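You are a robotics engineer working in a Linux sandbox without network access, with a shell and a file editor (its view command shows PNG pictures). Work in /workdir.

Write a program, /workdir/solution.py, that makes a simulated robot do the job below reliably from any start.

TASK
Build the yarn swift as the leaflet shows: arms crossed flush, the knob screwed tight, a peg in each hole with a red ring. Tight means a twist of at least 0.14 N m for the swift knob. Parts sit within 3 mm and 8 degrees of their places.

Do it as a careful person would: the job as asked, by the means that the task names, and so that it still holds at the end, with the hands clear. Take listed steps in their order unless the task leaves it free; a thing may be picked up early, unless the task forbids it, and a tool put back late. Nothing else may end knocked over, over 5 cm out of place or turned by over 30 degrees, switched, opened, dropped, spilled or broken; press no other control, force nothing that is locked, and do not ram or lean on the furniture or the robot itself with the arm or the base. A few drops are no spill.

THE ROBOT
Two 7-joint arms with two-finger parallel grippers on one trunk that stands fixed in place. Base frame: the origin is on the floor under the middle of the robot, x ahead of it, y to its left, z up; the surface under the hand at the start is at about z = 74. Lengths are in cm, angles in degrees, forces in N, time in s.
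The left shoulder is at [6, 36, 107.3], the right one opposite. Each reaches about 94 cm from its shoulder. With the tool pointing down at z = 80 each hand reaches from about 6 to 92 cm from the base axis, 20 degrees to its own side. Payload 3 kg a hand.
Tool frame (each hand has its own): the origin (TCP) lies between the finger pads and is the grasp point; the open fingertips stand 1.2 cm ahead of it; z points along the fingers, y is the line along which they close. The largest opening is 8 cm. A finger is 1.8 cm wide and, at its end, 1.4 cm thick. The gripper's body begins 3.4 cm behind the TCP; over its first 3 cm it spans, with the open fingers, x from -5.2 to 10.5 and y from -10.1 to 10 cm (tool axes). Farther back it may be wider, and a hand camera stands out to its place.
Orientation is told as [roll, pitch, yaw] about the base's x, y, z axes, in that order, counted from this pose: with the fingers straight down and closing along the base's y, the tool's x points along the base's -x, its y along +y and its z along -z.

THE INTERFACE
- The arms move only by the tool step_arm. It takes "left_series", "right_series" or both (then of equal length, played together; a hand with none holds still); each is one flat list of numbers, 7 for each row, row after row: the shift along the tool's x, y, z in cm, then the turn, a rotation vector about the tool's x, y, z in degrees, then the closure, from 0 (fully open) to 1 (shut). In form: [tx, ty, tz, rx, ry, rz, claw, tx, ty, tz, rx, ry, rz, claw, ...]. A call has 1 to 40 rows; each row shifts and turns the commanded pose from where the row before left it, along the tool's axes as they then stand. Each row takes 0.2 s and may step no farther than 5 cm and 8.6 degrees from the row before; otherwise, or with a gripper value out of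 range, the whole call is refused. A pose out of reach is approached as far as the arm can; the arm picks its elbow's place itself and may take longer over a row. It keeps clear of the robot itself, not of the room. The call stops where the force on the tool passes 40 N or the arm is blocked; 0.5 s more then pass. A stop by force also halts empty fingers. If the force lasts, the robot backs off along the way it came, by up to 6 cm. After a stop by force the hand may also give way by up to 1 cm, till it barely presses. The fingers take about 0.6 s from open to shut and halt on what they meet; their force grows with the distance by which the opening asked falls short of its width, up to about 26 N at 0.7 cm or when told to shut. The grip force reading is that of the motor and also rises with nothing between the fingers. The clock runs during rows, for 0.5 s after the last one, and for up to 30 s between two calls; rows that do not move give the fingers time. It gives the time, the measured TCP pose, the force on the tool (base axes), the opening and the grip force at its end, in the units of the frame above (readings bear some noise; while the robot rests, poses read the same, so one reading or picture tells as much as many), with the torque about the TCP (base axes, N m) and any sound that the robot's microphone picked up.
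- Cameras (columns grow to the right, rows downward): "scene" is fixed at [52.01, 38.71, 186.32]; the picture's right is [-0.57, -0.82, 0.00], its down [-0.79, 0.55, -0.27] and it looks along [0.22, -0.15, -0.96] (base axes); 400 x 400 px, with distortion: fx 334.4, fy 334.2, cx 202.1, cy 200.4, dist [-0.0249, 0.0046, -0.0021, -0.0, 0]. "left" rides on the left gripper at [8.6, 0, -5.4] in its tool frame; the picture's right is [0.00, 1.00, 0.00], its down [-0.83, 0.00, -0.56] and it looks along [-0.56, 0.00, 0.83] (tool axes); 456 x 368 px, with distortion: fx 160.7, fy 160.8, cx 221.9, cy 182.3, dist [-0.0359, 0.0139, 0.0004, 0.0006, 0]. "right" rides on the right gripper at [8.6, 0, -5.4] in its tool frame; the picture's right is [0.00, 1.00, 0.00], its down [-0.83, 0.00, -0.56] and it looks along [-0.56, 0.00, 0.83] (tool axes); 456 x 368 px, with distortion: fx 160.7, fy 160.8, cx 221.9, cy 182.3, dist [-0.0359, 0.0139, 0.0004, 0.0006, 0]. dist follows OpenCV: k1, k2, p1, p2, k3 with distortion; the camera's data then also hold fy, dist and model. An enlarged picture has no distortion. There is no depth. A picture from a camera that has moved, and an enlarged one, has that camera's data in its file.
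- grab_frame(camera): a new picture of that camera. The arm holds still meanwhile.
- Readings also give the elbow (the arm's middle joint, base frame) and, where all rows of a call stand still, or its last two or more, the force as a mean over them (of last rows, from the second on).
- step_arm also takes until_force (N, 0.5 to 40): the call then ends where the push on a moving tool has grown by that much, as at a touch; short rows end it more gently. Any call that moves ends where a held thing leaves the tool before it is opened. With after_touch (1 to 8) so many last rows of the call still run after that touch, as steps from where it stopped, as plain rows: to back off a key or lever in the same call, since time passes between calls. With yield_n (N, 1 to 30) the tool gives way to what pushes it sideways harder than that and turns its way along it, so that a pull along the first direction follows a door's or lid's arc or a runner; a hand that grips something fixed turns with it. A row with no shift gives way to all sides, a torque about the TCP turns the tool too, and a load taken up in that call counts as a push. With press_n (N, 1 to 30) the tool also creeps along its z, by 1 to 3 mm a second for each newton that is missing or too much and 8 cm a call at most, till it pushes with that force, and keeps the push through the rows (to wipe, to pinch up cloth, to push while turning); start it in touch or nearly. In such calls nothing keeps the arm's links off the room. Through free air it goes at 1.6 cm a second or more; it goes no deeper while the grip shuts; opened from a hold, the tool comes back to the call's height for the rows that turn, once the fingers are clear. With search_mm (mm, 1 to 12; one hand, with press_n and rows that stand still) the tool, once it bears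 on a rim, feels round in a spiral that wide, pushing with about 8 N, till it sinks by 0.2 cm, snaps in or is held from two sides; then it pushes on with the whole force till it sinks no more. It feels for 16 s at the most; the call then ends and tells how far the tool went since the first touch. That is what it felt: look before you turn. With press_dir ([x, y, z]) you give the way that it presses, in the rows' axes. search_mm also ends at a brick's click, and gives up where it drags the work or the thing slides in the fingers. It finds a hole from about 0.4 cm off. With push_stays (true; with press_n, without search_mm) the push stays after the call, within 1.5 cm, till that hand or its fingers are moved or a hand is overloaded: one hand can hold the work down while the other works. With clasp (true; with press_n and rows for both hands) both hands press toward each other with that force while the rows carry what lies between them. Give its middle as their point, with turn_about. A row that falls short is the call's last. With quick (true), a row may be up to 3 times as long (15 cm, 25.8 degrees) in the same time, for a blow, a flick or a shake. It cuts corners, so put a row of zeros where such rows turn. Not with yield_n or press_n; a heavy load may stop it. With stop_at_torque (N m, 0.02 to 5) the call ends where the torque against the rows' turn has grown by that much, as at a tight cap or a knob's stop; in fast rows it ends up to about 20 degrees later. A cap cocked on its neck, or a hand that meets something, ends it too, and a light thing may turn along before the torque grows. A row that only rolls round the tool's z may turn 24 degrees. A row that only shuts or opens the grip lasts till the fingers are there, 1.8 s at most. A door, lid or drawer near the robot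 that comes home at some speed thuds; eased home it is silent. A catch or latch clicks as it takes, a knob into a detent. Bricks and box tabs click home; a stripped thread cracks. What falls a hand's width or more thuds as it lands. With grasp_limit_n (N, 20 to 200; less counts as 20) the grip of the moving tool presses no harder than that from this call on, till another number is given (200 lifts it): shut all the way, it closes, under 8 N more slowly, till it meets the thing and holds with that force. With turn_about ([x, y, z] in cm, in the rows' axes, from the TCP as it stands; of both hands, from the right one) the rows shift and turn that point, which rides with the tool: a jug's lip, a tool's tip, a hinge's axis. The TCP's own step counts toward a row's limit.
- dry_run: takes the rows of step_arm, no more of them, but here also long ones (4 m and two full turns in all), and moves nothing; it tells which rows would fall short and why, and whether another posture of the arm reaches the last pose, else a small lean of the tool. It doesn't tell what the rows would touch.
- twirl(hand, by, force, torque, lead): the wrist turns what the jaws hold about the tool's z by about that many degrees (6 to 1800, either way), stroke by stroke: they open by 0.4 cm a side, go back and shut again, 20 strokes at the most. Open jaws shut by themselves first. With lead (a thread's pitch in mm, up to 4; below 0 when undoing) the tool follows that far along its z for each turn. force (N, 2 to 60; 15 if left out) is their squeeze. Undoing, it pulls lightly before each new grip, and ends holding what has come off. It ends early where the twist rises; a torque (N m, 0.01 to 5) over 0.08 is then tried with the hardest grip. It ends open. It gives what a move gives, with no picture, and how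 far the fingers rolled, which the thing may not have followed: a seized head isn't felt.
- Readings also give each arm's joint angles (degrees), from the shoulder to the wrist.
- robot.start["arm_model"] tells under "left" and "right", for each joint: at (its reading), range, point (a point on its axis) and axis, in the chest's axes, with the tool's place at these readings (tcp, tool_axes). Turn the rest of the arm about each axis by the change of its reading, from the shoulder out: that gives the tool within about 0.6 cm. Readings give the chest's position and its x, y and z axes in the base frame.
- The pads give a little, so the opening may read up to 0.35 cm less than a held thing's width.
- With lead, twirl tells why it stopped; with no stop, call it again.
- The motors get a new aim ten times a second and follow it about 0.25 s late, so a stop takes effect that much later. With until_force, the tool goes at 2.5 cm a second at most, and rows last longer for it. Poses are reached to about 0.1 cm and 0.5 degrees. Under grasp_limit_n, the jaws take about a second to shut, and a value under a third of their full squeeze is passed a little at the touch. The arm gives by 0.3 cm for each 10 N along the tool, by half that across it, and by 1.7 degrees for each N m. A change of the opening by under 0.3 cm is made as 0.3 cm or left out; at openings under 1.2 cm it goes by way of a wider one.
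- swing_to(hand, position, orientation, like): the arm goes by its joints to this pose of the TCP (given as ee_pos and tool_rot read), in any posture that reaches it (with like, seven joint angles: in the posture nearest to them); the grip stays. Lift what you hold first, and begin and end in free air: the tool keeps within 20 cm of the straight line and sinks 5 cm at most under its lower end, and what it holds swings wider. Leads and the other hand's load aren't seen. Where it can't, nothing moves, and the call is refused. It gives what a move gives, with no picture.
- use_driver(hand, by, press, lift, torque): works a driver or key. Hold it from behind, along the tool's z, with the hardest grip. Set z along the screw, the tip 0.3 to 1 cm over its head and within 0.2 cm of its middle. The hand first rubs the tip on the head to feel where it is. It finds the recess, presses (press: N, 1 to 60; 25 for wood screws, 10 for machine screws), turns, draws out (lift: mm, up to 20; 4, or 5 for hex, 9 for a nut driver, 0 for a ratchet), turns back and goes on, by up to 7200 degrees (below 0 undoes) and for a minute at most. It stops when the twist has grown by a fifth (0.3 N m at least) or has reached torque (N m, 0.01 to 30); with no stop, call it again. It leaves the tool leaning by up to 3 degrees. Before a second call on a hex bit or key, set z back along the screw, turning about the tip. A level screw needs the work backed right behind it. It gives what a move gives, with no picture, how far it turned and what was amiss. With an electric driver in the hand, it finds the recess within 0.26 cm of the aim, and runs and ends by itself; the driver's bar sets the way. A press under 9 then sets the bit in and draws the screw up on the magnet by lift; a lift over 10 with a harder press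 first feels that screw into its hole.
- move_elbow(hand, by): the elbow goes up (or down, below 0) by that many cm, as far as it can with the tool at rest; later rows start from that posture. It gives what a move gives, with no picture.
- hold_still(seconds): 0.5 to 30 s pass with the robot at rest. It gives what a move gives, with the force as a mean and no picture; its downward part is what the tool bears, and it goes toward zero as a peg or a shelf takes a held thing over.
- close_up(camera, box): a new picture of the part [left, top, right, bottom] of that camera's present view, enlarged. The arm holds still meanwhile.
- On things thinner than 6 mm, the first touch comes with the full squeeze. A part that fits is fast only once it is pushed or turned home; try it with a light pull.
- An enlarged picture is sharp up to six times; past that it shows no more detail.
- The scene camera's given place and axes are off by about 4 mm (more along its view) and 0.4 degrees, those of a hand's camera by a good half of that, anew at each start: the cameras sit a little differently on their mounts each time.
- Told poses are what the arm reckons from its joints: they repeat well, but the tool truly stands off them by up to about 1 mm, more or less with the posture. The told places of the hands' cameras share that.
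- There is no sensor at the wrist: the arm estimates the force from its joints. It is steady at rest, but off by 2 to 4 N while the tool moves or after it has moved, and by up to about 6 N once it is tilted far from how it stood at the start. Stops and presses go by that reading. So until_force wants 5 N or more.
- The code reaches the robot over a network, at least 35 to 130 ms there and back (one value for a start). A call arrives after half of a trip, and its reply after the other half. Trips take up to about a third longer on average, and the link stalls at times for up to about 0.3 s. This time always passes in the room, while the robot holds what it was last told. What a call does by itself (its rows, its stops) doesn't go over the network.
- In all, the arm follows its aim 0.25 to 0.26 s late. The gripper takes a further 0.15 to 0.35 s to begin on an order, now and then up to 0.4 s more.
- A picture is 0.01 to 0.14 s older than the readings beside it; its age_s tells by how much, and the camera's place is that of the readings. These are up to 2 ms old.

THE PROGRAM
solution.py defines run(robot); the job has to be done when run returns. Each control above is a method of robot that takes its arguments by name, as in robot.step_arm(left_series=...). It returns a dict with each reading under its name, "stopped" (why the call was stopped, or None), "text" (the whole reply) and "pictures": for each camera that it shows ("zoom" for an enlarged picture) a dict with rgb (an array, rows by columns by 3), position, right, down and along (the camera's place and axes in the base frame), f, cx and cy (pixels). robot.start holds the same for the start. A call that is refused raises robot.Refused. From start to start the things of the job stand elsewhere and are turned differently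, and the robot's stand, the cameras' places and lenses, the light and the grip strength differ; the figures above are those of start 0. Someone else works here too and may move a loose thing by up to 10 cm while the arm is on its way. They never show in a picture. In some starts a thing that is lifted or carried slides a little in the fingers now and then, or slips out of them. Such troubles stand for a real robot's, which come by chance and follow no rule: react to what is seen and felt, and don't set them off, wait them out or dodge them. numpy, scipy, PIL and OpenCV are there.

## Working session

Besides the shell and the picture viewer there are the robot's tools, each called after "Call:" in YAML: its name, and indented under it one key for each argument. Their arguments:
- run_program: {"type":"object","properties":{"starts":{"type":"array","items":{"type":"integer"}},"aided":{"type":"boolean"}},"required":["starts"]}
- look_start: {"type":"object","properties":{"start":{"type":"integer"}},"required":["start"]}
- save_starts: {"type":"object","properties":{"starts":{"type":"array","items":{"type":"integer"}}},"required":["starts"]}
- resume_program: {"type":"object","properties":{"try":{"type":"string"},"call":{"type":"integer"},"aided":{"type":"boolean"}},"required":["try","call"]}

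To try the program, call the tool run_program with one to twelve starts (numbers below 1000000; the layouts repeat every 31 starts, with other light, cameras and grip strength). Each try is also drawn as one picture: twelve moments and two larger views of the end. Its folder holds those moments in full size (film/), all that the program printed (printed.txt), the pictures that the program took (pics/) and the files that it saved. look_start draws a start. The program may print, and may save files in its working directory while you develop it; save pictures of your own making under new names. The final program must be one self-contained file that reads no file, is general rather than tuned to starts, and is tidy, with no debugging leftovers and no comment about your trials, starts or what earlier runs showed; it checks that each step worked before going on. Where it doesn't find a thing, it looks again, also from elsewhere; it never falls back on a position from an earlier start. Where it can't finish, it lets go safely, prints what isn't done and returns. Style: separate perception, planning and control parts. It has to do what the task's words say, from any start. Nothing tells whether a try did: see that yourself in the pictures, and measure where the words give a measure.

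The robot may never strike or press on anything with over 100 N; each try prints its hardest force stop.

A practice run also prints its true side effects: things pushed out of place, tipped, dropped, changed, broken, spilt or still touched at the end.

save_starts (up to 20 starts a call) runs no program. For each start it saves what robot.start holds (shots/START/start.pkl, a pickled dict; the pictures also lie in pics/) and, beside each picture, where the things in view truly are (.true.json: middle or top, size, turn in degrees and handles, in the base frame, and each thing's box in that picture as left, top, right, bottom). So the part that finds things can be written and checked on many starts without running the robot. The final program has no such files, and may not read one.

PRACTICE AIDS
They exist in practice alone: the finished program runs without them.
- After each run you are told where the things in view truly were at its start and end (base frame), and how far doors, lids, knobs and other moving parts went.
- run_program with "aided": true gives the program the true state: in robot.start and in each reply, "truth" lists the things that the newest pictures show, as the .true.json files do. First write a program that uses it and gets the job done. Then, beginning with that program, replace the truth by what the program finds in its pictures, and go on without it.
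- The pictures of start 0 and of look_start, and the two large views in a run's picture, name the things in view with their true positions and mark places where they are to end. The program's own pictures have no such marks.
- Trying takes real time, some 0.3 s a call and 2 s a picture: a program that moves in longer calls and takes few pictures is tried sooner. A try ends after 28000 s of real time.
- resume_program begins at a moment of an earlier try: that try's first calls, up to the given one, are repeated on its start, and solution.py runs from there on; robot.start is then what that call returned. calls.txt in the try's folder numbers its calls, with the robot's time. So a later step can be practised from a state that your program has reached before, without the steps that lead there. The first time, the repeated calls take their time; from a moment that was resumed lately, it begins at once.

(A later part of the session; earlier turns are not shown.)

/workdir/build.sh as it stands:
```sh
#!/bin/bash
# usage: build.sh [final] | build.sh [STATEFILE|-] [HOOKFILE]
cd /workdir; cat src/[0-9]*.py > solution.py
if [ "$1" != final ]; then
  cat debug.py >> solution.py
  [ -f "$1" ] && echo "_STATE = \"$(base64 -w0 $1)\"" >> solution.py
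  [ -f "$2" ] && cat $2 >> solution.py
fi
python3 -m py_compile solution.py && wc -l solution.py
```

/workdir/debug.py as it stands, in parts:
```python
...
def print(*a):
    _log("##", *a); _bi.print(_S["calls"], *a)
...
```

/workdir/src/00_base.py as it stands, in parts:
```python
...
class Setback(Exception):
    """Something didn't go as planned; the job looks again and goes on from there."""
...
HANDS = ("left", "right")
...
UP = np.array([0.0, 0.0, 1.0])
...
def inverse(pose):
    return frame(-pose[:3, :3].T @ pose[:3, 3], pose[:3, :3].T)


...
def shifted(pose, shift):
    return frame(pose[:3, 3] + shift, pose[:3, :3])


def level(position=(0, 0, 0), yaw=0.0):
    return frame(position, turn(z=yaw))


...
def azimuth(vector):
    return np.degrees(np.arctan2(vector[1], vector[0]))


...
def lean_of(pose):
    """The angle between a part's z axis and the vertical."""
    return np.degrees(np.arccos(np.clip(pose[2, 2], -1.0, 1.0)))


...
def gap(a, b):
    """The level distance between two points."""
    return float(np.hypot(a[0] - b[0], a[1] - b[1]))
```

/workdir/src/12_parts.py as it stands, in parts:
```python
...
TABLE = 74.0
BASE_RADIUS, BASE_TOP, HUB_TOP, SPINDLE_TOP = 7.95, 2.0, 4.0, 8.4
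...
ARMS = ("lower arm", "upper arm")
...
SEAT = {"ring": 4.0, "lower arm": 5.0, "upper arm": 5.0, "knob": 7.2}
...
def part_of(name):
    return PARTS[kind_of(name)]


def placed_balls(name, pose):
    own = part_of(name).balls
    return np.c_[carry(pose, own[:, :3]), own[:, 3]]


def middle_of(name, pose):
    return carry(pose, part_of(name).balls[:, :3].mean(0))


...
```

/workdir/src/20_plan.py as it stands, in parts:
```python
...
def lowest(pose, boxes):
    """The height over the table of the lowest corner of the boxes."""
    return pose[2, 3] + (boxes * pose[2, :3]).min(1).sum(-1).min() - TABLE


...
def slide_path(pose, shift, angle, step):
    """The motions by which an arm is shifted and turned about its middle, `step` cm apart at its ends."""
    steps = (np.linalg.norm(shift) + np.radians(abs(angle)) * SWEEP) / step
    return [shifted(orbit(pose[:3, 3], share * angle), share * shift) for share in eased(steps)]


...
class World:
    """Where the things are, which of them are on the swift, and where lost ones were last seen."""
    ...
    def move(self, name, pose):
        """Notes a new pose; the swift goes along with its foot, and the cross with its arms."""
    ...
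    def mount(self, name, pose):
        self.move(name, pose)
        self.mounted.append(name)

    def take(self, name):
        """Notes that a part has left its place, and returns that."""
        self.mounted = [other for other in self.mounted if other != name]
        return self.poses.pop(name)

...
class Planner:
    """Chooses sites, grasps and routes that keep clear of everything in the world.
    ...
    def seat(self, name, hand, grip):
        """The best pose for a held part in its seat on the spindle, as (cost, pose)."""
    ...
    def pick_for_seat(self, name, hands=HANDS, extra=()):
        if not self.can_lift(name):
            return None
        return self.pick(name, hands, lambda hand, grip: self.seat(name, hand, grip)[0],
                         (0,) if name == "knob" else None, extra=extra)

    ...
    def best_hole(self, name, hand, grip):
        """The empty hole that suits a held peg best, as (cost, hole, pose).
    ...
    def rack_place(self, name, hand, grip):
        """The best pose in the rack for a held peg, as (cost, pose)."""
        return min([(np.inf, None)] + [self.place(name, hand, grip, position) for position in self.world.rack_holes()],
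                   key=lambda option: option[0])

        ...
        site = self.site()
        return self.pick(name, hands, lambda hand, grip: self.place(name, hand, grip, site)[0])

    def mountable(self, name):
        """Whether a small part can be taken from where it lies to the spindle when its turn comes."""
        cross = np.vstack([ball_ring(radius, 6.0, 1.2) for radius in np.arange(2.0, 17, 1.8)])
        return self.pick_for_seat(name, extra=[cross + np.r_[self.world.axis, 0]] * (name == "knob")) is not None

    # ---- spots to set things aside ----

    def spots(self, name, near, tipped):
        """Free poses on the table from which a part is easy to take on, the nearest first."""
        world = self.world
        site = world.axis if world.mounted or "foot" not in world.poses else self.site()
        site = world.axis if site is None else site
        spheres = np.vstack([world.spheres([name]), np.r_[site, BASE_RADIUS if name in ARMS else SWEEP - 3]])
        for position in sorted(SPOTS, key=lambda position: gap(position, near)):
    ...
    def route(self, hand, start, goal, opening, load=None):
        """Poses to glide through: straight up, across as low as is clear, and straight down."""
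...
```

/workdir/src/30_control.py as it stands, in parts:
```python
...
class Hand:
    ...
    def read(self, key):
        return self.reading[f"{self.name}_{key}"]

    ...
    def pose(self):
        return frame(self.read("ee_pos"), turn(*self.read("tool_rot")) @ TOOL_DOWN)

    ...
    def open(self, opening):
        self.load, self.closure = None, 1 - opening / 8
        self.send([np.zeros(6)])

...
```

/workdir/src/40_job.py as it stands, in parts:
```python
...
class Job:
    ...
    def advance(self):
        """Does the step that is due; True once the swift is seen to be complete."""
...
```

```bash
cd /workdir && cat > t11.py <<'EOF'
from t6 import *
import time
class FakeHand:
    def __init__(s,n): s.name=n; s.load=None; s.closure=0
    @property
    def grip(s): return inverse(s.held)
class Fake(Job):
    def __init__(s,dd):
        s.world=World(); s.world.__dict__.update(copy.deepcopy(dd)); s.world.redness={a:np.array([0,1.,0]) for a in ARMS}
        s.planner=Planner(s.world); s.hands={n:FakeHand(n) for n in HANDS}; s.tight=False; s.in_doubt=False; s.o=[]; s.t=time.time()
    def say(s,x): s.o.append(x+('(%.0fs)'%(time.time()-s.t) if time.time()-s.t>3 else '')); s.t=time.time()
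    def fetch(s,name,purpose):
        g=purpose(s.planner,name,HANDS); h=s.hands[g.hand]; h.load=name; h.origin=s.world.take(name); h.held=inverse(g.grip); h.pose=g.pose@g.grip
        s.say('%s:%s t%.0f c%.1f'%(name[:5],g.hand[0],np.degrees(np.arctan2(g.grip[0,2],-g.grip[2,2])),g.cost)); return h
    def carry_to(s,h,pose,up):
        if pose is None: raise Setback('no place')
        r=s.planner.route(h.name,shifted(h.pose,2.5*UP),shifted(pose,up*UP)@h.grip,3,(h.load,h.held))
        if r is None: s.say('NOROUTE!!!')
        h.pose=pose@h.grip
    def lay_at(s,h,pose):
        s.carry_to(h,pose,3)
        if lean_of(pose)>1 and lean_of(pose)<24: pose=level(np.r_[pose[:2,3],TABLE])
        s.say('LAY %s l%.0f'%(middle_of(h.load,pose)[:2].round(),lean_of(pose))); s.world.move(h.load,pose); h.load=None
    def thread_on(s,h):
        _,p=s.planner.seat(h.load,h.name,h.grip); s.carry_to(h,p,SPINDLE_TOP-SEAT[h.load]+2.5); s.world.mount(h.load,p); h.load=None
    def screw_down(s): s.tight=True
    def plant(s,h):
        _,hole,p=s.planner.best_hole(h.load,h.name,h.grip); s.carry_to(h,p,4.5); s.world.mount(h.load,p); h.load=None
    def rack_peg(s,h):
        _,p=s.planner.rack_place(h.load,h.name,h.grip); s.carry_to(h,p,4); s.world.move(h.load,p); s.say('RACKED'); h.load=None
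    def inspect(s,name=None): pass
    def slide(s,sl):
        s.say('SLIDE %s %s %.0f'%(sl.arm[:3],sl.shift[:2].round(),sl.angle)); s.world.slide(sl.arm,slide_path(s.world.poses[sl.arm],sl.shift,sl.angle,50.)[-1])
    def push(s,h,name,exits):
        p=s.planner.push(name,exits,h.load,h.name,h.grip)
        if p.start is None: s.say('NOPUSH'); return False
        s.say('PUSH %s l%.0f'%(p.shift[:2].round(),lean_of(p.start))); s.carry_to(h,p.start,4); h.pose=shifted(h.pose,p.shift+2*UP)
        q=shifted(s.world.poses[name],0.85*p.shift); s.world.move(name,q)
        m=middle_of(name,q)
        if gap(m,s.world.axis)>BASE_RADIUS and lowest(q,part_of(name).boxes)>1: s.world.move(name,shifted(q,-BASE_TOP*UP+2*(m-s.world.axis)*[1,1,0]/8))
        return True
    def go(s,n=24):
        try:
            for i in range(n):
                if s.advance(): return True
            s.say('LOOP!!!')
        except Setback as e: s.say('SETBACK!!! %s'%e)
        return False
if __name__=='__main__':
  for k,dd in enumerate(pickle.load(open('worlds.pkl','rb'))):
    if len(sys.argv)>1 and str(k) not in sys.argv[1:]: continue
    t=time.time(); J=Fake(dd); J.go(); print(k,' | '.join(J.o),'%.0fs'%(time.time()-t),flush=True)
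EOF
timeout 570 python3 t11.py 2>&1 | cut -c1-420
```

```text
0 foot:l t0 c2.2 | LAY [66. 11.] l0 | knob:l t0 c1.9 | LAY [81. 28.] l0 | knob:l t0 c1.9 | LAY [81. 28.] l0 | knob:l t0 c1.9 | LAY [81. 28.] l0 | knob:l t0 c1.9 | LAY [81. 28.] l0 | knob:l t0 c1.9 | LAY [81. 28.] l0 | knob:l t0 c1.9 | LAY [81. 28.] l0 | knob:l t0 c1.9 | LAY [81. 28.] l0 | knob:l t0 c1.9 | LAY [81. 28.] l0 | knob:l t0 c1.9 | LAY [81. 28.] l0 | knob:l t0 c1.9 | LAY [81. 28.] l0 | knob:l t0 c1.9 | LAY [
1 ring:r t8 c3.5 | lower:l t0 c2.1 | upper:l t0 c3.5 | knob:r t0 c1.5 | peg 4:r t0 c3.1 | peg 3:r t0 c4.5 | peg 1:r t4 c5.2 | SLIDE upp [0. 0.] -90 | peg 2:r t0 c2.7 3s
2 foot:l t0 c1.7 | LAY [61.  5.] l0 | ring:r t0 c1.5 | lower:l t0 c1.9 | upper:l t0 c3.5 | knob:r t0 c1.7 | peg 4:r t0 c3.5 | SLIDE low [0. 0.] -75 | peg 3:r t0 c3.5 | SLIDE low [0. 0.] -90 | peg 2:r t0 c3.5 | SLIDE low [0. 0.] -90 | peg 1:r t0 c3.0 6s
3 foot:l t0 c1.8 | LAY [66.  7.] l0 | knob:r t0 c1.7 | LAY [ 71. -15.] l0 | knob:r t0 c1.7 | LAY [ 71. -15.] l0 | knob:r t0 c1.7 | LAY [ 71. -15.] l0 | knob:r t0 c1.7 | LAY [ 71. -15.] l0 | knob:r t0 c1.7 | LAY [ 71. -15.] l0 | knob:r t0 c1.7 | LAY [ 71. -15.] l0 | knob:r t0 c1.7 | LAY [ 71. -15.] l0 | knob:r t0 c1.7 | LAY [ 71. -15.] l0 | knob:r t0 c1.7 | LAY [ 71. -15.] l0 | knob:r t0 c1.7 | LAY [ 71. -15.] l0 | kn
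4 foot:l t0 c1.8 | LAY [62. 11.] l0 | peg 3:r t0 c5.8(17s) | PUSH [-1.  5.] l15(8s) | PUSH [-1.  5.] l15(6s) | RACKED | ring:l t20 c4.9 | lower:l t0 c1.8 | upper:l t0 c3.8 | knob:r t0 c1.5 | peg 3:r t0 c3.0 | SLIDE low [0. 0.] -75 | peg 4:r t0 c2.8 | SLIDE low [0. 0.] -90 | peg 1:r t0 c3.0 | SLIDE low [0. 0.] -90 | peg 2:r t0 c2.7 37s
5 foot:r t10 c3.3 | LAY [62.  6.] l0 | ring:r t0 c1.6 | lower:l t0 c1.8 | upper:l t0 c3.6 | knob:r t0 c1.4 | peg 4:r t0 c3.5 | SLIDE low [0. 0.] -75 | peg 3:r t0 c3.5 | SLIDE low [0. 0.] -90 | peg 2:r t0 c3.6 | SLIDE low [0. 0.] -90 | peg 1:r t0 c3.1 6s
6 foot:l t0 c1.8 | LAY [66. 13.] l0 | ring:r t0 c2.5 | lower:l t0 c1.9 | upper:l t12 c5.9 | knob:r t0 c2.6 | peg 3:r t0 c3.5 | SLIDE low [0. 0.] -75 | peg 1:r t0 c3.6 | SLIDE low [0. 0.] -90 | peg 2:r t0 c3.4 | SLIDE low [0. 0.] -90 | peg 4:r t4 c3.8 7s
7 foot:l t0 c1.7 | LAY [61.  8.] l0 | ring:r t0 c1.8 | lower:l t0 c1.7 | upper:l t0 c3.9 | knob:r t0 c2.8 | peg 4:r t0 c3.6 | SLIDE low [0. 0.] -75 | peg 3:r t0 c3.6 | SLIDE low [0. 0.] -90 | peg 2:r t0 c3.6 | SLIDE low [0. 0.] -90 | peg 1:r t0 c3.2 7s
8 foot:l t0 c1.9 | LAY [64.  1.] l0 | knob:r t20 c6.4 | LAY [ 66. -22.] l0 | ring:r t0 c1.9 | lower:l t0 c2.0 | upper:l t0 c3.2 | knob:r t0 c1.8 | peg 4:r t0 c3.3 | peg 3:r t0 c4.7 | SLIDE low [0. 0.] -75 | peg 1:r t0 c3.3 | peg 2:r t0 c5.9 7s
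9 knob:r t0 c1.7 | LAY [66. -8.] l0 | knob:r t0 c1.7 | LAY [66. -8.] l0 | knob:r t0 c1.7 | LAY [66. -8.] l0 | knob:r t0 c1.7 | LAY [66. -8.] l0 | knob:r t0 c1.7 | LAY [66. -8.] l0 | knob:r t0 c1.7 | LAY [66. -8.] l0 | knob:r t0 c1.7 | LAY [66. -8.] l0 | knob:r t0 c1.7 | LAY [66. -8.] l0 | knob:r t0 c1.7 | LAY [66. -8.] l0 | knob:r t0 c1.7 | LAY [66. -8.] l0 | knob:r t0 c1.7 | LAY [66. -8.] l0 | knob:r t0 c1.7 | LAY [
10 foot:l t0 c1.9 | LAY [64.  1.] l0 | knob:r t8 c3.3 | LAY [ 81. -45.] l0 | ring:r t-32 c10.6 | lower:l t8 c3.1 | upper:l t0 c3.5 | knob:r t0 c1.9 | peg 4:r t0 c3.3 | peg 3:r t0 c4.7 | SLIDE low [0. 0.] -75 | peg 1:r t0 c3.3 | peg 2:r t0 c5.9 7s
11 foot:l t0 c1.6 | LAY [61.  5.] l0 | ring:r t0 c1.8 | SLIDE low [-5.  0.] 0 | lower:l t0 c2.7 | upper:l t0 c3.7 | knob:r t0 c1.6 | peg 4:r t0 c3.1 | SLIDE low [0. 0.] -75 | peg 2:r t0 c3.0 | SLIDE low [0. 0.] -90 | peg 3:r t0 c2.8 | SLIDE low [0. 0.] -90 | peg 1:r t0 c2.6 6s
12 foot:r t0 c1.9 | LAY [66. -3.] l0 | ring:r t0 c1.7 | lower:l t12 c3.9 | upper:l t0 c4.0 | knob:r t0 c1.5 | peg 3:r t0 c3.3 | peg 4:r t0 c5.6 | SLIDE low [0. 0.] -75 | peg 1:r t0 c3.3 | SLIDE low [0. 0.] 165 | peg 2:r t0 c2.9 5s
13 foot:l t25 c5.3 | LAY [62. 16.] l0 | ring:r t4 c2.5 | lower:l t0 c2.3 | upper:l t0 c3.7 | knob:r t0 c1.6 | peg 4:r t0 c3.5 | SLIDE low [0. 0.] -75 | peg 2:r t0 c3.5 | SLIDE low [0. 0.] -90 | peg 3:r t0 c3.3 | SLIDE low [0. 0.] -90 | peg 1:r t0 c3.2 7s
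14 foot:l t0 c1.8 | LAY [66.  0.] l0 | ring:r t16 c6.6 | lower:l t0 c1.9 | upper:l t16 c7.7 | knob:r t0 c1.7 | peg 4:r t0 c3.2 | SLIDE low [0. 0.] -75 | peg 2:r t0 c3.2 | SLIDE low [0. 0.] -90 | peg 3:r t0 c3.0 | SLIDE low [0. 0.] -90 | peg 1:r t0 c2.8 6s
15 foot:l t0 c1.9 | LAY [59. 20.] l0 | peg 4:r t0 c6.0(31s) | PUSH [-1.  5.] l15(9s) | PUSH [0. 4.] l15(5s) | RACKED | knob:l t12 c4.3 | LAY [66. -2.] l0 | ring:l t0 c1.8 | lower:l t0 c1.9 | upper:l t8 c5.1 | knob:r t0 c1.8 | peg 2:r t0 c3.3 | SLIDE low [0. 0.] -75 | peg 1:r t0 c3.0 | SLIDE low [0. 0.] -90 | peg 3:r t0 c3.3 | peg 4:l t4 c4.8 52s
16 knob:r t28 c6.8 | LAY [66. -8.] l0 | ring:l t0 c1.7 | lower:l t0 c1.8 | upper:l t0 c3.6 | knob:l t0 c2.2 | peg 4:r t0 c3.7 | SLIDE low [0. 0.] -90 | peg 3:r t0 c3.7 | SLIDE low [0. 0.] -90 | peg 2:r t0 c3.7 | SLIDE low [0. 0.] -90 | peg 1:r t0 c3.3 8s
17 foot:l t0 c1.9 | LAY [63.  2.] l0 | knob:r t0 c1.6 | LAY [ 66. -20.] l0 | knob:r t0 c1.6 | LAY [ 66. -20.] l0 | knob:r t0 c1.6 | LAY [ 66. -20.] l0 | knob:r t0 c1.6 | LAY [ 66. -20.] l0 | knob:r t0 c1.6 | LAY [ 66. -20.] l0 | knob:r t0 c1.6 | LAY [ 66. -20.] l0 | knob:r t0 c1.6 | LAY [ 66. -20.] l0 | knob:r t0 c1.6 | LAY [ 66. -20.] l0 | knob:r t0 c1.6 | LAY [ 66. -20.] l0 | knob:r t0 c1.6 | LAY [ 66. -20.] l0 | k
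18 foot:l t0 c1.7 | LAY [61. 27.] l0 | knob:l t0 c1.8 | LAY [66.  5.] l0 | knob:l t0 c1.7 | LAY [66.  5.] l0 | knob:l t0 c1.7 | LAY [66.  5.] l0 | knob:l t0 c1.7 | LAY [66.  5.] l0 | knob:l t0 c1.7 | LAY [66.  5.] l0 | knob:l t0 c1.7 | LAY [66.  5.] l0 | knob:l t0 c1.7 | LAY [66.  5.] l0 | knob:l t0 c1.7 | LAY [66.  5.] l0 | knob:l t0 c1.7 | LAY [66.  5.] l0 | knob:l t0 c1.7 | LAY [66.  5.] l0 | knob:l t0 c1.7 | LAY 
19 ring:l t0 c1.6 | lower:l t0 c1.9 | upper:l t0 c3.5 | knob:r t0 c1.7 | peg 4:r t0 c3.4 | SLIDE low [0. 0.] -90 | peg 2:r t0 c3.4 | SLIDE low [0. 0.] -90 | peg 3:r t0 c3.2 | SLIDE low [0. 0.] -90 | peg 1:r t0 c3.1 5s
20 foot:l t0 c1.9 | LAY [62. 10.] l0 | knob:l t0 c1.8 | LAY [ 64. -12.] l0 | knob:r t0 c1.6 | LAY [ 64. -12.] l0 | knob:r t0 c1.6 | LAY [ 64. -12.] l0 | knob:r t0 c1.6 | LAY [ 64. -12.] l0 | knob:r t0 c1.6 | LAY [ 64. -12.] l0 | knob:r t0 c1.6 | LAY [ 64. -12.] l0 | knob:r t0 c1.6 | LAY [ 64. -12.] l0 | knob:r t0 c1.6 | LAY [ 64. -12.] l0 | knob:r t0 c1.6 | LAY [ 64. -12.] l0 | knob:r t0 c1.6 | LAY [ 64. -12.] l0 | k
21 foot:l t0 c1.7 | LAY [61.  5.] l0 | ring:r t16 c6.2 | lower:l t0 c1.8 | upper:l t0 c3.5 | knob:r t0 c1.6 | peg 4:r t0 c3.1 | SLIDE low [0. 0.] -75 | peg 2:r t0 c3.0 | SLIDE low [0. 0.] -90 | peg 3:r t0 c2.7 | SLIDE low [0. 0.] -90 | peg 1:r t0 c2.6 6s
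22 foot:l t0 c1.7 | LAY [61.  4.] l0 | peg 3:r t0 c6.9(21s) | PUSH [-5. -1.] l30(9s) | PUSH [-1. -4.] l15(9s) | RACKED | knob:r t12 c3.7 | LAY [ 66. -18.] l0 | knob:r t0 c1.6 | LAY [ 66. -18.] l0 | knob:r t0 c1.6 | LAY [ 66. -18.] l0 | knob:r t0 c1.6 | LAY [ 66. -18.] l0 | knob:r t0 c1.6 | LAY [ 66. -18.] l0 | knob:r t0 c1.6 | LAY [ 66. -18.] l0 | knob:r t0 c1.6 | LAY [ 66. -18.] l0 | knob:r t0 c1.6 | LAY [ 66. -18.]
23 foot:l t0 c1.8 | LAY [66. 10.] l0 | ring:r t0 c2.3 | lower:l t0 c2.1 | upper:l t0 c3.8 | knob:r t0 c1.6 | peg 3:r t0 c3.4 | SLIDE low [0. 0.] -75 | peg 1:r t0 c3.4 | SLIDE low [0. 0.] -90 | peg 2:r t0 c3.2 | SLIDE low [0. 0.] -90 | peg 4:r t4 c3.6 7s
24 foot:l t10 c3.3 | LAY [66.  5.] l0 | knob:r t4 c3.0 | LAY [ 71. -18.] l0 | knob:r t0 c1.7 | LAY [ 71. -18.] l0 | knob:r t0 c1.7 | LAY [ 71. -18.] l0 | knob:r t0 c1.7 | LAY [ 71. -18.] l0 | knob:r t0 c1.7 | LAY [ 71. -18.] l0 | knob:r t0 c1.7 | LAY [ 71. -18.] l0 | knob:r t0 c1.7 | LAY [ 71. -18.] l0 | knob:r t0 c1.7 | LAY [ 71. -18.] l0 | knob:r t0 c1.7 | LAY [ 71. -18.] l0 | knob:r t0 c1.7 | LAY [ 71. -18.] l0 | 
25 foot:l t0 c1.9 | LAY [61. 15.] l0 | ring:l t28 c5.7 | lower:l t0 c2.0 | upper:l t0 c3.6 | knob:r t0 c1.6 | peg 2:r t0 c3.0 | SLIDE low [0. 0.] -75 | peg 1:r t0 c2.7 | SLIDE low [0. 0.] -90 | peg 4:r t0 c3.0 | peg 3:l t8 c5.1 6s
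26 foot:l t0 c1.8 | LAY [62. 13.] l0 | ring:r t0 c4.0 | lower:l t0 c1.9 | upper:l t0 c3.5 | knob:r t0 c1.5 | peg 4:r t0 c3.4 | SLIDE low [0. 0.] -75 | peg 3:r t0 c3.4 | SLIDE low [0. 0.] -90 | peg 2:r t0 c3.4 | SLIDE low [0. 0.] -90 | peg 1:r t0 c3.0 7s
27 foot:l t0 c1.9 | LAY [61. 12.] l0 | knob:r t0 c1.9 | LAY [ 58. -20.] l0 | ring:r t0 c1.5 | lower:l t0 c1.9 | upper:l t0 c3.6 | knob:r t0 c1.4 | peg 3:r t0 c3.1 | peg 4:l t8 c5.3 | SLIDE low [0. 0.] 90 | peg 2:r t0 c3.1 | SLIDE low [0. 0.] 90 | peg 1:r t0 c2.8 8s
28 foot:l t0 c1.7 | LAY [62. 11.] l0 | ring:l t12 c3.5 | lower:l t0 c1.9 | upper:l t0 c3.5 | knob:r t0 c2.0 | peg 3:r t0 c3.1 | SLIDE low [0. 0.] -75 | peg 4:r t0 c2.8 | SLIDE low [0. 0.] -90 | peg 2:r t0 c3.0 | SLIDE low [0. 0.] -90 | peg 1:r t0 c2.7 6s
```

```bash
cd /workdir && python3 - <<'EOF'
import re
p='src/20_plan.py'; s=open(p).read()
old=s[s.index('    def mountable(self, name):'):s.index('    # ---- spots to set things aside ----')]
new='''    def mountable(self, name):
        """Whether a small part can be taken from where it lies to the spindle when its turn comes."""
        axis = self.world.axis
        yaw = azimuth(self.world.poses[name][:3, 3] - axis)
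        cross = [placed_balls(arm, level(axis + SEAT[arm] * UP, yaw + way)) for arm, way in zip(ARMS, (-45, 45))]
        return self.pick_for_seat(name, extra=cross * (name == "knob")) is not None

'''
s=s.replace(old,new); open(p,'w').write(s)
EOF
(timeout 570 python3 t11.py 0 3 9 17 18 20 22 24 29 30 2>&1 | cut -c1-420)
```

```text
0 foot:l t0 c2.2 | LAY [66. 11.] l0 | knob:l t0 c1.9 | LAY [81. 28.] l0 | ring:l t0 c1.8 | lower:l t0 c1.9 | upper:l t4 c4.5 | knob:l t0 c2.3 | peg 2:r t0 c3.2 | SLIDE low [0. 0.] -75 | peg 1:r t0 c3.0 | SLIDE low [0. 0.] -90 | peg 3:r t0 c3.4 | SLIDE low [0. 0.] -90 | peg 4:r t8 c3.9 8s
3 foot:l t0 c1.8 | LAY [66.  7.] l0 | ring:l t0 c1.9 | lower:l t0 c1.8 | upper:l t0 c3.8 | knob:r t0 c2.4 | peg 3:r t0 c3.3 | SLIDE low [0. 0.] -75 | peg 1:r t0 c3.3 | SLIDE low [0. 0.] -90 | peg 2:r t0 c3.0 | SLIDE low [0. 0.] -90 | peg 4:r t0 c3.3 6s
9 ring:l t12 c3.5 | lower:l t0 c1.7 | upper:l t0 c3.5 | knob:r t0 c1.7 | peg 4:r t0 c3.3 | SLIDE low [0. 0.] -90 | peg 2:r t0 c3.3 | SLIDE low [0. 0.] -90 | peg 3:r t0 c3.1 | SLIDE low [0. 0.] -90 | peg 1:r t0 c3.0 5s
17 foot:l t0 c1.9 | LAY [63.  2.] l0 | ring:l t0 c1.5 | lower:l t0 c1.7 | upper:l t0 c3.4 | SLIDE low [0. 0.] -45 | knob:r t0 c2.9 | peg 3:r t0 c3.5 | SLIDE low [0. 0.] 45 | peg 4:r t0 c2.9 | peg 2:r t0 c4.8 | SLIDE low [0. 0.] 90 | peg 1:r t0 c2.7 6s
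18 foot:l t0 c1.7 | LAY [61. 27.] l0 | ring:l t0 c1.9 | lower:l t0 c1.9 | upper:l t4 c5.0 | knob:l t0 c2.0 | peg 2:r t12 c5.2(3s) | SLIDE low [0. 0.] 60 | peg 1:r t0 c3.7 | SLIDE low [0. 0.] 90 | peg 3:r t0 c3.9 | SLIDE low [0. 0.] 90 | peg 4:r t0 c3.7 10s
20 foot:l t0 c1.9 | LAY [62. 10.] l0 | knob:l t0 c1.8 | LAY [ 64. -12.] l0 | ring:r t0 c1.5 | lower:l t0 c1.9 | upper:l t0 c3.6 | knob:r t0 c1.6 | peg 4:r t0 c3.7 | SLIDE low [0. 0.] -75 | peg 3:r t0 c3.7 | SLIDE low [0. 0.] -90 | peg 1:r t0 c3.8 | SLIDE low [0. 0.] -90 | peg 2:r t0 c3.3 9s
22 foot:l t0 c1.7 | LAY [61.  4.] l0 | peg 3:r t0 c6.9(22s) | PUSH [-5. -1.] l30(9s) | PUSH [-1. -4.] l15(9s) | RACKED | knob:r t12 c3.7 | LAY [ 66. -18.] l0 | ring:r t-12 c5.9 | lower:l t0 c2.2 | upper:l t0 c3.7 | knob:r t0 c4.3 | peg 4:r t0 c3.0 | peg 2:r t8 c5.5 | SLIDE low [0. 0.] 105 | peg 3:r t0 c2.7 | SLIDE low [0. 0.] 90 | peg 1:r t0 c2.6 50s
24 foot:l t10 c3.3 | LAY [66.  5.] l0 | knob:r t4 c3.0 | LAY [ 71. -18.] l0 | ring:r t0 c1.7 | lower:l t0 c1.9 | upper:l t0 c3.7 | knob:r t0 c3.2 | peg 3:r t0 c3.2 | SLIDE low [0. 0.] -75 | peg 1:r t0 c3.2 | SLIDE low [0. 0.] -90 | peg 2:r t0 c3.0 | SLIDE low [0. 0.] -90 | peg 4:r t0 c3.3 8s
29 foot:l t0 c1.8 | LAY [62. 15.] l0 | peg 3:r t-4 c8.6(44s) | PUSH [-2.  4.] l15(10s) | PUSH [-1. -5.] l15(10s) | PUSH [0. 5.] l15(10s) | PUSH [-1.  5.] l15(9s) | PUSH [-1.  4.] l15 | RACKED | knob:l t8 c4.9 | LAY [81. 25.] l0 | ring:l t0 c2.3 | lower:l t0 c1.8 | upper:l t0 c4.0 | knob:l t0 c3.9 | peg 2:r t0 c3.0 | SLIDE low [0. 0.] -75 | peg 1:r t0 c2.8 | SLIDE low [0. 0.] -90 | peg 3:r t0 c3.0 | peg 4:l t4 c4.6 93
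30 foot:l t5 c2.6 | LAY [61. 11.] l0 | ring:r t0 c1.4 | lower:l t0 c1.8 | upper:l t0 c3.7 | knob:r t0 c1.7 | peg 3:r t0 c3.8 | SLIDE low [0. 0.] -75 | peg 4:r t0 c3.6 | SLIDE low [0. 0.] -90 | peg 1:r t0 c3.9 | SLIDE low [0. 0.] -90 | peg 2:r t0 c3.4 7s
```

```bash
cd /workdir && ./build.sh
```

```text
2467 solution.py
```

Call:
run_program:
  starts: [2]
  aided: true

```text
start 2: the program ran to its end; ended at 1356 s after 1058 calls; force stops 0; side effects: swift peg3 is still touched; picture: runs/027_start2/film.png
truly, at the start (base frame, cm): swift foot middle [70.0, 9.6, 78.2], turned -157.0 degrees; bearing ring middle [64.1, -31.2, 74.5], turned -59.0 degrees; lower swift arm middle [79.6, 29.4, 75.0], turned -5.0 degrees; upper swift arm middle [81.6, 38.1, 75.0], turned -8.0 degrees; skein peg middle [76.0, -21.0, 79.9], turned -90.0 degrees; skein peg middle [76.0, -26.0, 79.9], turned -90.0 degrees; skein peg middle [76.0, -31.0, 79.9], turned -90.0 degrees; skein peg middle [76.0, -36.0, 79.9], turned -90.0 degrees; swift knob middle [63.9, -18.7, 75.3], turned 171.0 degrees; leaflet middle [98.1, 1.1, 87.3], turned -102.0 degrees
truly, at the end (base frame, cm): swift foot middle [69.4, 4.2, 78.2], turned 159.0 degrees; lower swift arm middle [69.4, 4.2, 80.0], turned 93.0 degrees; upper swift arm middle [69.4, 4.1, 80.0], turned -177.0 degrees; skein peg middle [63.9, 17.2, 74.8], turned -66.0 degrees; skein peg middle [81.4, 34.5, 74.8], turned 57.0 degrees; skein peg middle [76.0, -36.0, 79.9], turned -125.0 degrees; skein peg middle [76.0, -31.1, 83.9], turned 47.0 degrees; swift knob middle [69.4, 4.2, 82.5], turned -58.0 degrees; leaflet middle [98.1, 1.1, 87.3], turned -102.0 degrees
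225 setback: moved: knob
778 setback: a peg has left its hole
864 setback: the left hand didn't get to its place (None)
886 setback: the left hand didn't get to its place (None)
952 setback: the peg 2 isn't where it was last seen
1058 setback: the rack isn't where it was last seen
^^^
  File "solution.py", line 1836, in advance
    self.put_back(hand)
    ~~~~~~~~~~~~~^^^^^^
  File "solution.py", line 2430, in g
    t0 = _tm.time(); r = f(s, *a, **k)
                         ~^^^^^^^^^^^^
  File "solution.py", line 2097, in put_back
    if name in PEGS and self.planner.rack_place(name, hand.name, hand.grip)[1] is not None:
                        ~~~~~~~~~~~~~~~~~~~~~~~^^^^^^^^^^^^^^^^^^^^^^^^^^^^
  File "solution.py", line 1376, in rack_place
    return min([(np.inf, None)] + [self.place(name, hand, grip, position) for position in self.world.rack_holes()],
                                                                                          ~~~~~~~~~~~~~~~~~~~~~^^
  File "solution.py", line 1235, in rack_holes
    positions = carry(self.poses["rack"], [(x, 0, RACK_HEIGHT - TENON) for x in RACK_HOLES])
                      ~~~~~~~~~~^^^^^^^^
KeyError: 'rack'
```

```bash
cd /workdir && wc runs/027_start2/log.txt && sed -n 1,150p runs/027_start2/log.txt | cut -c1-210
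```

```text
  360  5058 27277 runs/027_start2/log.txt
[   0    0.0] advance
[   0    0.0] put_back left:None
[   0    0.0] put_back right:None
[   0    0.0] look_around
[  12   15.8] survey s001
[  12   15.8]    -> take_stock missing [] foot [69.6  9.4 74. ] lower arm [79.  29.2 74. ] upper arm [80.9 37.9 74. ] rack [ 75.8 -28.7  74. ] peg 1 [ 75.8 -36.2  74.5] peg 2 [ 75.8 -31.2  74.5] peg 3 [ 75.8 -2
[  12   15.8] handle foot
[  12   15.8] reach_for foot
[  13   23.3] calibrate left:None
[  37   45.7]    mount [0.13 0.33 0.05] [-0.03  0.1   0.05] point [69.95  9.65 74.  ] miss 0.05 6
[  42   53.3]    f002 l foot sup 0.95 n544 [69.99  9.65 73.97] y0.0 l0.0 d [ 0.04 -0.   -0.03] [0. 0. 0.]
[  52   63.0]    f003 l foot sup 0.91 n456 [69.99  9.67 74.  ] y0.0 l0.0 d [-0.01  0.03  0.03] [0. 0. 0.]
[  54   64.8]    -> reach_for left open 3.5 cost 1.7 tool [69.99, 9.64, 80.08] [0.0, -0.2, -22.7]
[  55   66.2]    -> close width 0.79
[  56   68.0] set_down left:foot
[  60   71.0]    f004 l held foot sup 0.91 n341 [61.01  5.04 76.99] y-29.4 l0.3 d [-0.03  0.02  0.03] [-0.07  0.14 -0.  ]
[  71   80.9]    f005 l foot sup 0.95 n529 [60.99  4.97 74.02] y-29.4 l0.0 d [ 0.01 -0.03  0.02] [0. 0. 0.]
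[  71   80.9] advance
[  71   80.9] handle ring
[  71   80.9] reach_for ring
[  72   84.7] calibrate right:None
[  96  109.7]    mount [-0.02  0.17  0.15] [0.   0.02 0.09] point [61.    4.85 74.  ] miss 0.05 6
[ 101  116.3]    f006 r ring sup 0.97 n364 [ 64.04 -31.25  74.03] y0.0 l0.0 d [0.15 0.16 0.03] [0. 0. 0.]
[ 112  126.8]    f007 r ring sup 0.96 n364 [ 64.05 -31.24  74.02] y0.0 l0.0 d [ 0.01  0.01 -0.  ] [0. 0. 0.]
[ 117  130.9]    -> reach_for right open 5.0 cost 1.5 tool [64.07, -31.23, 75.37] [0.2, -0.3, 4.5]
[ 118  132.1]    -> close width 2.75
[ 119  133.9] thread_on right:ring
[ 123  138.7]    f008 r held ring sup 1.00 n234 [60.93  4.84 84.91] y36.7 l0.3 d [-0.01  0.02 -0.01] [-0.25 -0.07 -0.  ]
[ 124  138.7]    f009 r foot sup 0.94 n538 [60.97  4.89 74.  ] y-29.4 l0.0 d [-0.05  0.02  0.  ] [0. 0. 0.]
[ 130  143.9] lower_onto right:ring 0.0
[ 132  147.9]    STOP stopped in row 6 (right hand): the force on the tool changed by as muc [61.07, 4.9, 82.5] [1.8, 0.2, 1.5]
[ 133  151.5]    -> wiggle [61.09, 4.92, 82.08]
[ 139  158.1]    f010 r ring sup 0.97 n290 [61.03  4.87 78.01] y36.6 l0.3 d [ 0.04 -0.05  0.01] [-0.04 -0.34  0.  ]
[ 139  158.1]    -> lower_onto True
[ 139  158.1] advance
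[ 139  158.1] handle lower arm
[ 139  158.1] reach_for lower arm
[ 145  167.1]    f011 l lower arm sup 0.91 n708 [79.58 29.51 74.02] y-184.5 l0.0 d [-0.6  -0.32  0.02] [0.   0.   0.08]
[ 145  167.1]    -> read_rings [-0.51  0.54  0.01]
[ 156  177.7]    f012 l lower arm sup 0.98 n366 [79.62 29.51 73.99] y-184.5 l0.0 d [-0.03  0.   -0.03] [0.   0.   0.03]
[ 158  179.6]    -> reach_for left open 5.6 cost 1.9 tool [79.63, 29.48, 75.42] [0.0, 0.0, -4.9]
[ 159  181.4]    -> close width 3.39
[ 160  183.2] thread_on left:lower arm
[ 166  190.8]    f013 l held lower arm sup 0.97 n327 [56.12  3.54 84.9 ] y-73.9 l0.2 d [-0.02 -0.03  0.03] [0.04 0.06 0.41]
[ 167  190.8]    f014 l foot sup 0.88 n310 [61.04  4.96 73.98] y-29.4 l0.0 d [ 0.03  0.1  -0.02] [0. 0. 0.]
[ 173  196.5] lower_onto left:lower arm 0.0
[ 180  205.4]    f015 l lower arm sup 0.93 n642 [61.    5.   79.03] y-74.5 l0.3 d [-0.06 -0.03  0.05] [0.11 0.31 0.03]
[ 180  205.4]    -> lower_onto True
[ 180  205.4] advance
[ 180  205.4] handle upper arm
[ 180  205.4] reach_for upper arm
[ 185  210.8]    f016 l upper arm sup 0.91 n762 [81.55 38.22 74.02] y-187.6 l0.0 d [-0.59 -0.41  0.02] [0.   0.   0.17]
[ 185  210.8]    -> read_rings [-0.45  0.83  0.08]
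[ 196  221.1]    f017 l upper arm sup 0.99 n378 [81.57 38.24 74.  ] y-187.5 l0.0 d [-0.02 -0.02 -0.02] [0.   0.   0.01]
[ 200  224.5]    -> reach_for left open 5.6 cost 3.6 tool [77.8, 38.71, 75.43] [-0.1, 0.0, -7.6]
[ 201  226.3]    -> close width 3.41
[ 202  228.1] thread_on left:upper arm
[ 207  234.2]    f018 l held upper arm sup 0.98 n340 [59.6   9.82 84.86] y15.5 l0.2 d [-0.02  0.03 -0.01] [ 0.1  -0.04  0.05]
[ 208  234.2]    f019 l foot sup 0.91 n88 [61.01  5.   74.02] y-29.4 l0.0 d [-0.05  0.02  0.05] [0. 0. 0.]
[ 209  234.2]    f020 l lower arm sup 0.92 n753 [61.    5.02 79.  ] y-74.5 l0.3 d [ 0.03  0.03 -0.07] [ 0.13 -0.42 -0.04]
[ 213  238.5] lower_onto left:upper arm 0.0
[ 220  247.4]    f021 l upper arm sup 0.92 n699 [60.96  5.03 78.96] y15.4 l0.3 d [-0.04  0.04 -0.07] [ 0.2   0.22 -0.07]
[ 220  247.4]    -> lower_onto True
[ 220  247.4] advance
[ 220  247.4] handle knob
[ 220  247.4] reach_for knob
[ 225  256.3] ## setback: moved: knob
[ 225  256.3] advance
[ 225  256.3] put_back left:None
[ 225  256.3] put_back right:None
[ 225  256.3] look_around
[ 234  267.9] survey s022
[ 234  267.9] inspect
[ 239  278.1]    f023 l foot sup 0.88 n241 [61.    4.97 74.02] y-29.4 l0.0 d [ 0.   -0.03  0.  ] [0. 0. 0.]
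[ 240  278.1]    f024 l upper arm sup 0.89 n1379 [60.95  4.97 79.  ] y15.3 l0.3 d [-0.   -0.03  0.04] [-0.    0.    0.36]
[ 240  278.1] examine knob
[ 254  296.6]    i025 identify knob True hint [ 69. -21.  74.] y0.0 l0.0 -> [ 68.88 -20.94  74.04] y-5.0 l0.0 mid [ 68.88 -20.94  75.56] sup 0.76 swift kno[68.8, -20.9, 75.3] y171.0 t0
[ 254  296.6]    -> take_stock missing [] rack [ 75.8 -28.7  74. ] peg 1 [ 75.8 -36.2  74.5] peg 2 [ 75.8 -31.2  74.5] peg 3 [ 75.8 -26.2  74.5] peg 4 [ 75.7 -21.2  74.5] foot [61.  5. 74.] ring [61.1  5.  78. 
[ 254  296.6] handle knob
[ 254  296.6] reach_for knob
[ 260  308.6]    f026 r knob sup 0.99 n268 [ 68.8  -20.88  74.06] y-5.0 l0.0 d [-0.09  0.05  0.01] [0. 0. 0.]
[ 267  315.8]    f027 r knob sup 0.94 n306 [ 68.84 -20.87  74.  ] y-5.0 l0.0 d [ 0.05  0.01 -0.05] [ 0.  0. -0.]
[ 272  319.9]    -> reach_for right open 5.4 cost 2.2 tool [68.76, -20.89, 75.95] [-0.2, 0.1, -38.9]
[ 273  321.6]    -> close width 3.34
[ 274  323.4] thread_on right:knob
[ 281  337.4]    f028 r held knob sup 0.88 n226 [60.96  4.88 84.88] y-158.1 l0.1 d [-0.05  0.08 -0.  ] [ 0.32 -0.08  0.  ]
[ 282  337.4]    f029 r foot sup 0.92 n219 [61.06  4.85 74.01] y-29.4 l0.0 d [ 0.12 -0.07 -0.01] [0. 0. 0.]
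[ 288  342.4] start_thread right:knob
[ 289  344.5]    STOP stopped in row 8 (right hand): the force on the tool changed by as muc [61.16, 4.82, 84.4] [2.6, 1.2, 2.2]
[ 291  352.6] advance
[ 291  352.6] screw_down
[ 299  359.9]    f030 r knob sup 0.92 n304 [61.2   4.79 81.88] y0.0 l0.0 d [ 0.04 -0.06 -0.01] [0. 0. 0.]
[ 305  365.7]    -> close width 3.32
[ 314  377.0]    f031 r knob sup 0.92 n304 [61.32  4.69 81.79] y0.0 l0.0 d [ 0.12 -0.11 -0.09] [0. 0. 0.]
[ 320  382.8]    -> close width 3.30
[ 329  394.3]    f032 r knob sup 0.89 n300 [61.35  4.68 81.71] y0.0 l0.0 d [ 0.04 -0.   -0.08] [0. 0. 0.]
[ 332  398.5]    -> close width 3.32
[ 341  410.5]    f033 r knob sup 0.92 n300 [61.43  4.63 81.6 ] y0.0 l0.0 d [ 0.08 -0.05 -0.11] [0. 0. 0.]
[ 347  416.3]    -> close width 3.30
[ 357  428.4]    f034 r knob sup 0.86 n304 [61.14  4.85 81.51] y0.0 l0.0 d [-0.3   0.22 -0.09] [0. 0. 0.]
[ 363  434.3]    -> close width 3.32
[ 372  445.6]    f035 r knob sup 0.85 n300 [61.26  4.78 81.39] y0.0 l0.0 d [ 0.12 -0.07 -0.12] [0. 0. 0.]
[ 378  451.4]    -> close width 3.30
[ 387  462.7]    f036 r knob sup 0.86 n302 [61.35  4.7  81.31] y0.0 l0.0 d [ 0.09 -0.07 -0.08] [0. 0. 0.]
[ 390  466.1]    -> close width 3.32
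[ 428  503.5]    twists False idle 0.07 [-0.03  0.01 -0.06  0.01  0.01  0.11 -0.04 -0.12 -0.04  0.04 -0.07  0.07 -0.11 -0.07 -0.03 -0.04 -0.18  0.01 -0.03 -0.12  0.04  0.01 -0.04 -0.09  0.01  0.04  0.01 -0.03  
  0.07  0.32]
[ 436  510.8]    f037 r knob sup 0.85 n304 [61.43  4.7  81.22] y0.0 l0.0 d [ 0.08 -0.   -0.1 ] [0. 0. 0.]
[ 442  516.1]    -> close width 3.32
[ 458  531.8]    twists True idle 0.07 [0.18 0.25 0.18 0.38 0.21 0.18 0.01 0.1  0.31 0.15 0.2  0.42]
[ 462  534.3]    f038 r knob sup 0.80 n270 [61.01  4.94 81.24] y0.0 l0.0 d [-0.43  0.24  0.03] [0. 0. 0.]
[ 462  534.3]    -> knob_gap 0.04
[ 462  534.3] inspect right
[ 466  538.9]    f039 r foot sup 0.87 n111 [61.06  4.95 74.  ] y0.0 l0.0 d [-0.38  0.24  0.  ] [0. 0. 0.]
[ 467  538.9]    f040 r upper arm sup 0.93 n1204 [61.03  4.98 79.04] y-26.4 l0.3 d [-0.    0.01  0.06] [ 0.  -0.  -0.3]
[ 467  538.9] advance
[ 467  538.9] handle peg 4
[ 467  538.9] reach_for peg 4
[ 473  544.7]    f041 r peg 4 sup 0.96 n489 [ 75.99 -21.06  74.45] y0.0 l0.0 d [ 0.26  0.14 -0.05] [0. 0. 0.]
[ 483  553.5]    f042 r peg 4 sup 0.94 n388 [ 75.99 -21.07  74.45] y0.0 l0.0 d [-0.   -0.01  0.  ] [0. 0. 0.]
[ 488  557.8]    -> reach_for right open 3.4 cost 3.9 tool [76.05, -21.03, 82.65] [-0.1, -0.1, 41.9]
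[ 489  559.0]    -> close width 1.28
[ 490  560.7] plant right:peg 4
[ 496  565.5]    f043 r held peg 4 sup 0.93 n338 [71.71 -0.45 84.  ] y63.6 l0.2 d [-0.01 -0.03  0.03] [-0.06  0.43  0.  ]
[ 497  565.5]    f044 r upper arm sup 0.94 n978 [60.99  4.97 78.95] y-26.5 l0.2 d [-0.02 -0.03 -0.09] [-0.03 -0.38 -0.13]
[ 506  572.3]    f045 r held peg 4 sup 0.93 n338 [71.68 -0.43 81.64] y63.8 l0.3 d [-0.04 -0.    0.03] [-0.01  0.04  0.  ]
[ 507  572.3]    f046 r upper arm sup 0.92 n771 [60.98  4.98 78.94] y-26.5 l0.3 d [-0.02 -0.   -0.01] [0.08 0.08 0.04]
[ 516  584.0]    f047 r upper arm sup 0.92 n672 [61.03  4.98 78.93] y-26.8 l0.3 d [ 0.04  0.03 -0.01] [ 0.05 -0.05 -0.38]
[ 516  584.0]    -> depth_in_hole 0.64
[ 522  590.1]    f048 r peg 4 sup 0.96 n412 [71.73 -0.49 79.51] y63.6 l0.6 d [-0.1  -0.06  0.05] [-0.14 -0.56  0.  ]
[ 522  590.1] advance
[ 522  590.1] handle peg 3
[ 522  590.1] slide Slide(arm='lower arm', shift=array([0., 0., 0.]), angle=np.int64(45))
[ 522  590.1] reach_for lower arm
[ 528  601.7]    f049 l lower arm sup 0.92 n683 [61.03  5.09 79.03] y-116.7 l0.0 d [-0.12 -0.09  0.03] [ 0.    0.   -0.33]
[ 528  601.7]    -> read_rings [-0.65  1.22 -0.18]
[ 538  611.2]    f050 l lower arm sup 0.98 n445 [61.01  5.11 79.  ] y-116.7 l0.0 d [-0.01 -0.02 -0.03] [ 0.    0.   -0.02]
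[ 543  615.3]    -> reach_for left open 4.4 cost 1.6 tool [65.55, 14.07, 80.43] [0.0, -0.1, -116.4]
[ 544  616.8]    -> close width 3.39
[ 550  624.4]    f051 l lower arm sup 0.95 n656 [61.05  5.08 79.03] y-71.5 l0.2 d [ 0.02  0.05 -0.01] [-0.   -0.    0.41]
[ 550  624.4] advance
[ 550  624.4] handle peg 3
[ 550  624.4] reach_for peg 3
[ 557  632.7]    f052 r peg 3 sup 0.96 n488 [ 75.99 -26.05  74.44] y0.0 l0.0 d [ 0.24  0.16 -0.06] [0. 0. 0.]
[ 565  639.9]    f053 r peg 3 sup 0.96 n388 [ 75.98 -26.02  74.43] y0.0 l0.0 d [-0.01  0.03 -0.02] [0. 0. 0.]
[ 570  644.1]    -> reach_for right open 3.4 cost 3.5 tool [75.92, -25.97, 82.55] [-0.7, 0.0, 45.4]
[ 571  645.3]    -> close width 1.25
[ 572  647.1] plant right:peg 3
[ 578  651.9]    f054 r held peg 3 sup 0.92 n338 [64.9  -6.32 84.07] y18.2 l0.1 d [ 0.03 -0.01  0.03] [-0.08 -0.35  0.  ]
[ 579  651.9]    f055 r lower arm sup 0.95 n968 [61.03  4.96 79.  ] y-71.5 l0.2 d [ 0.11 -0.06 -0.02] [ 0.09 -0.42 -0.02]
```

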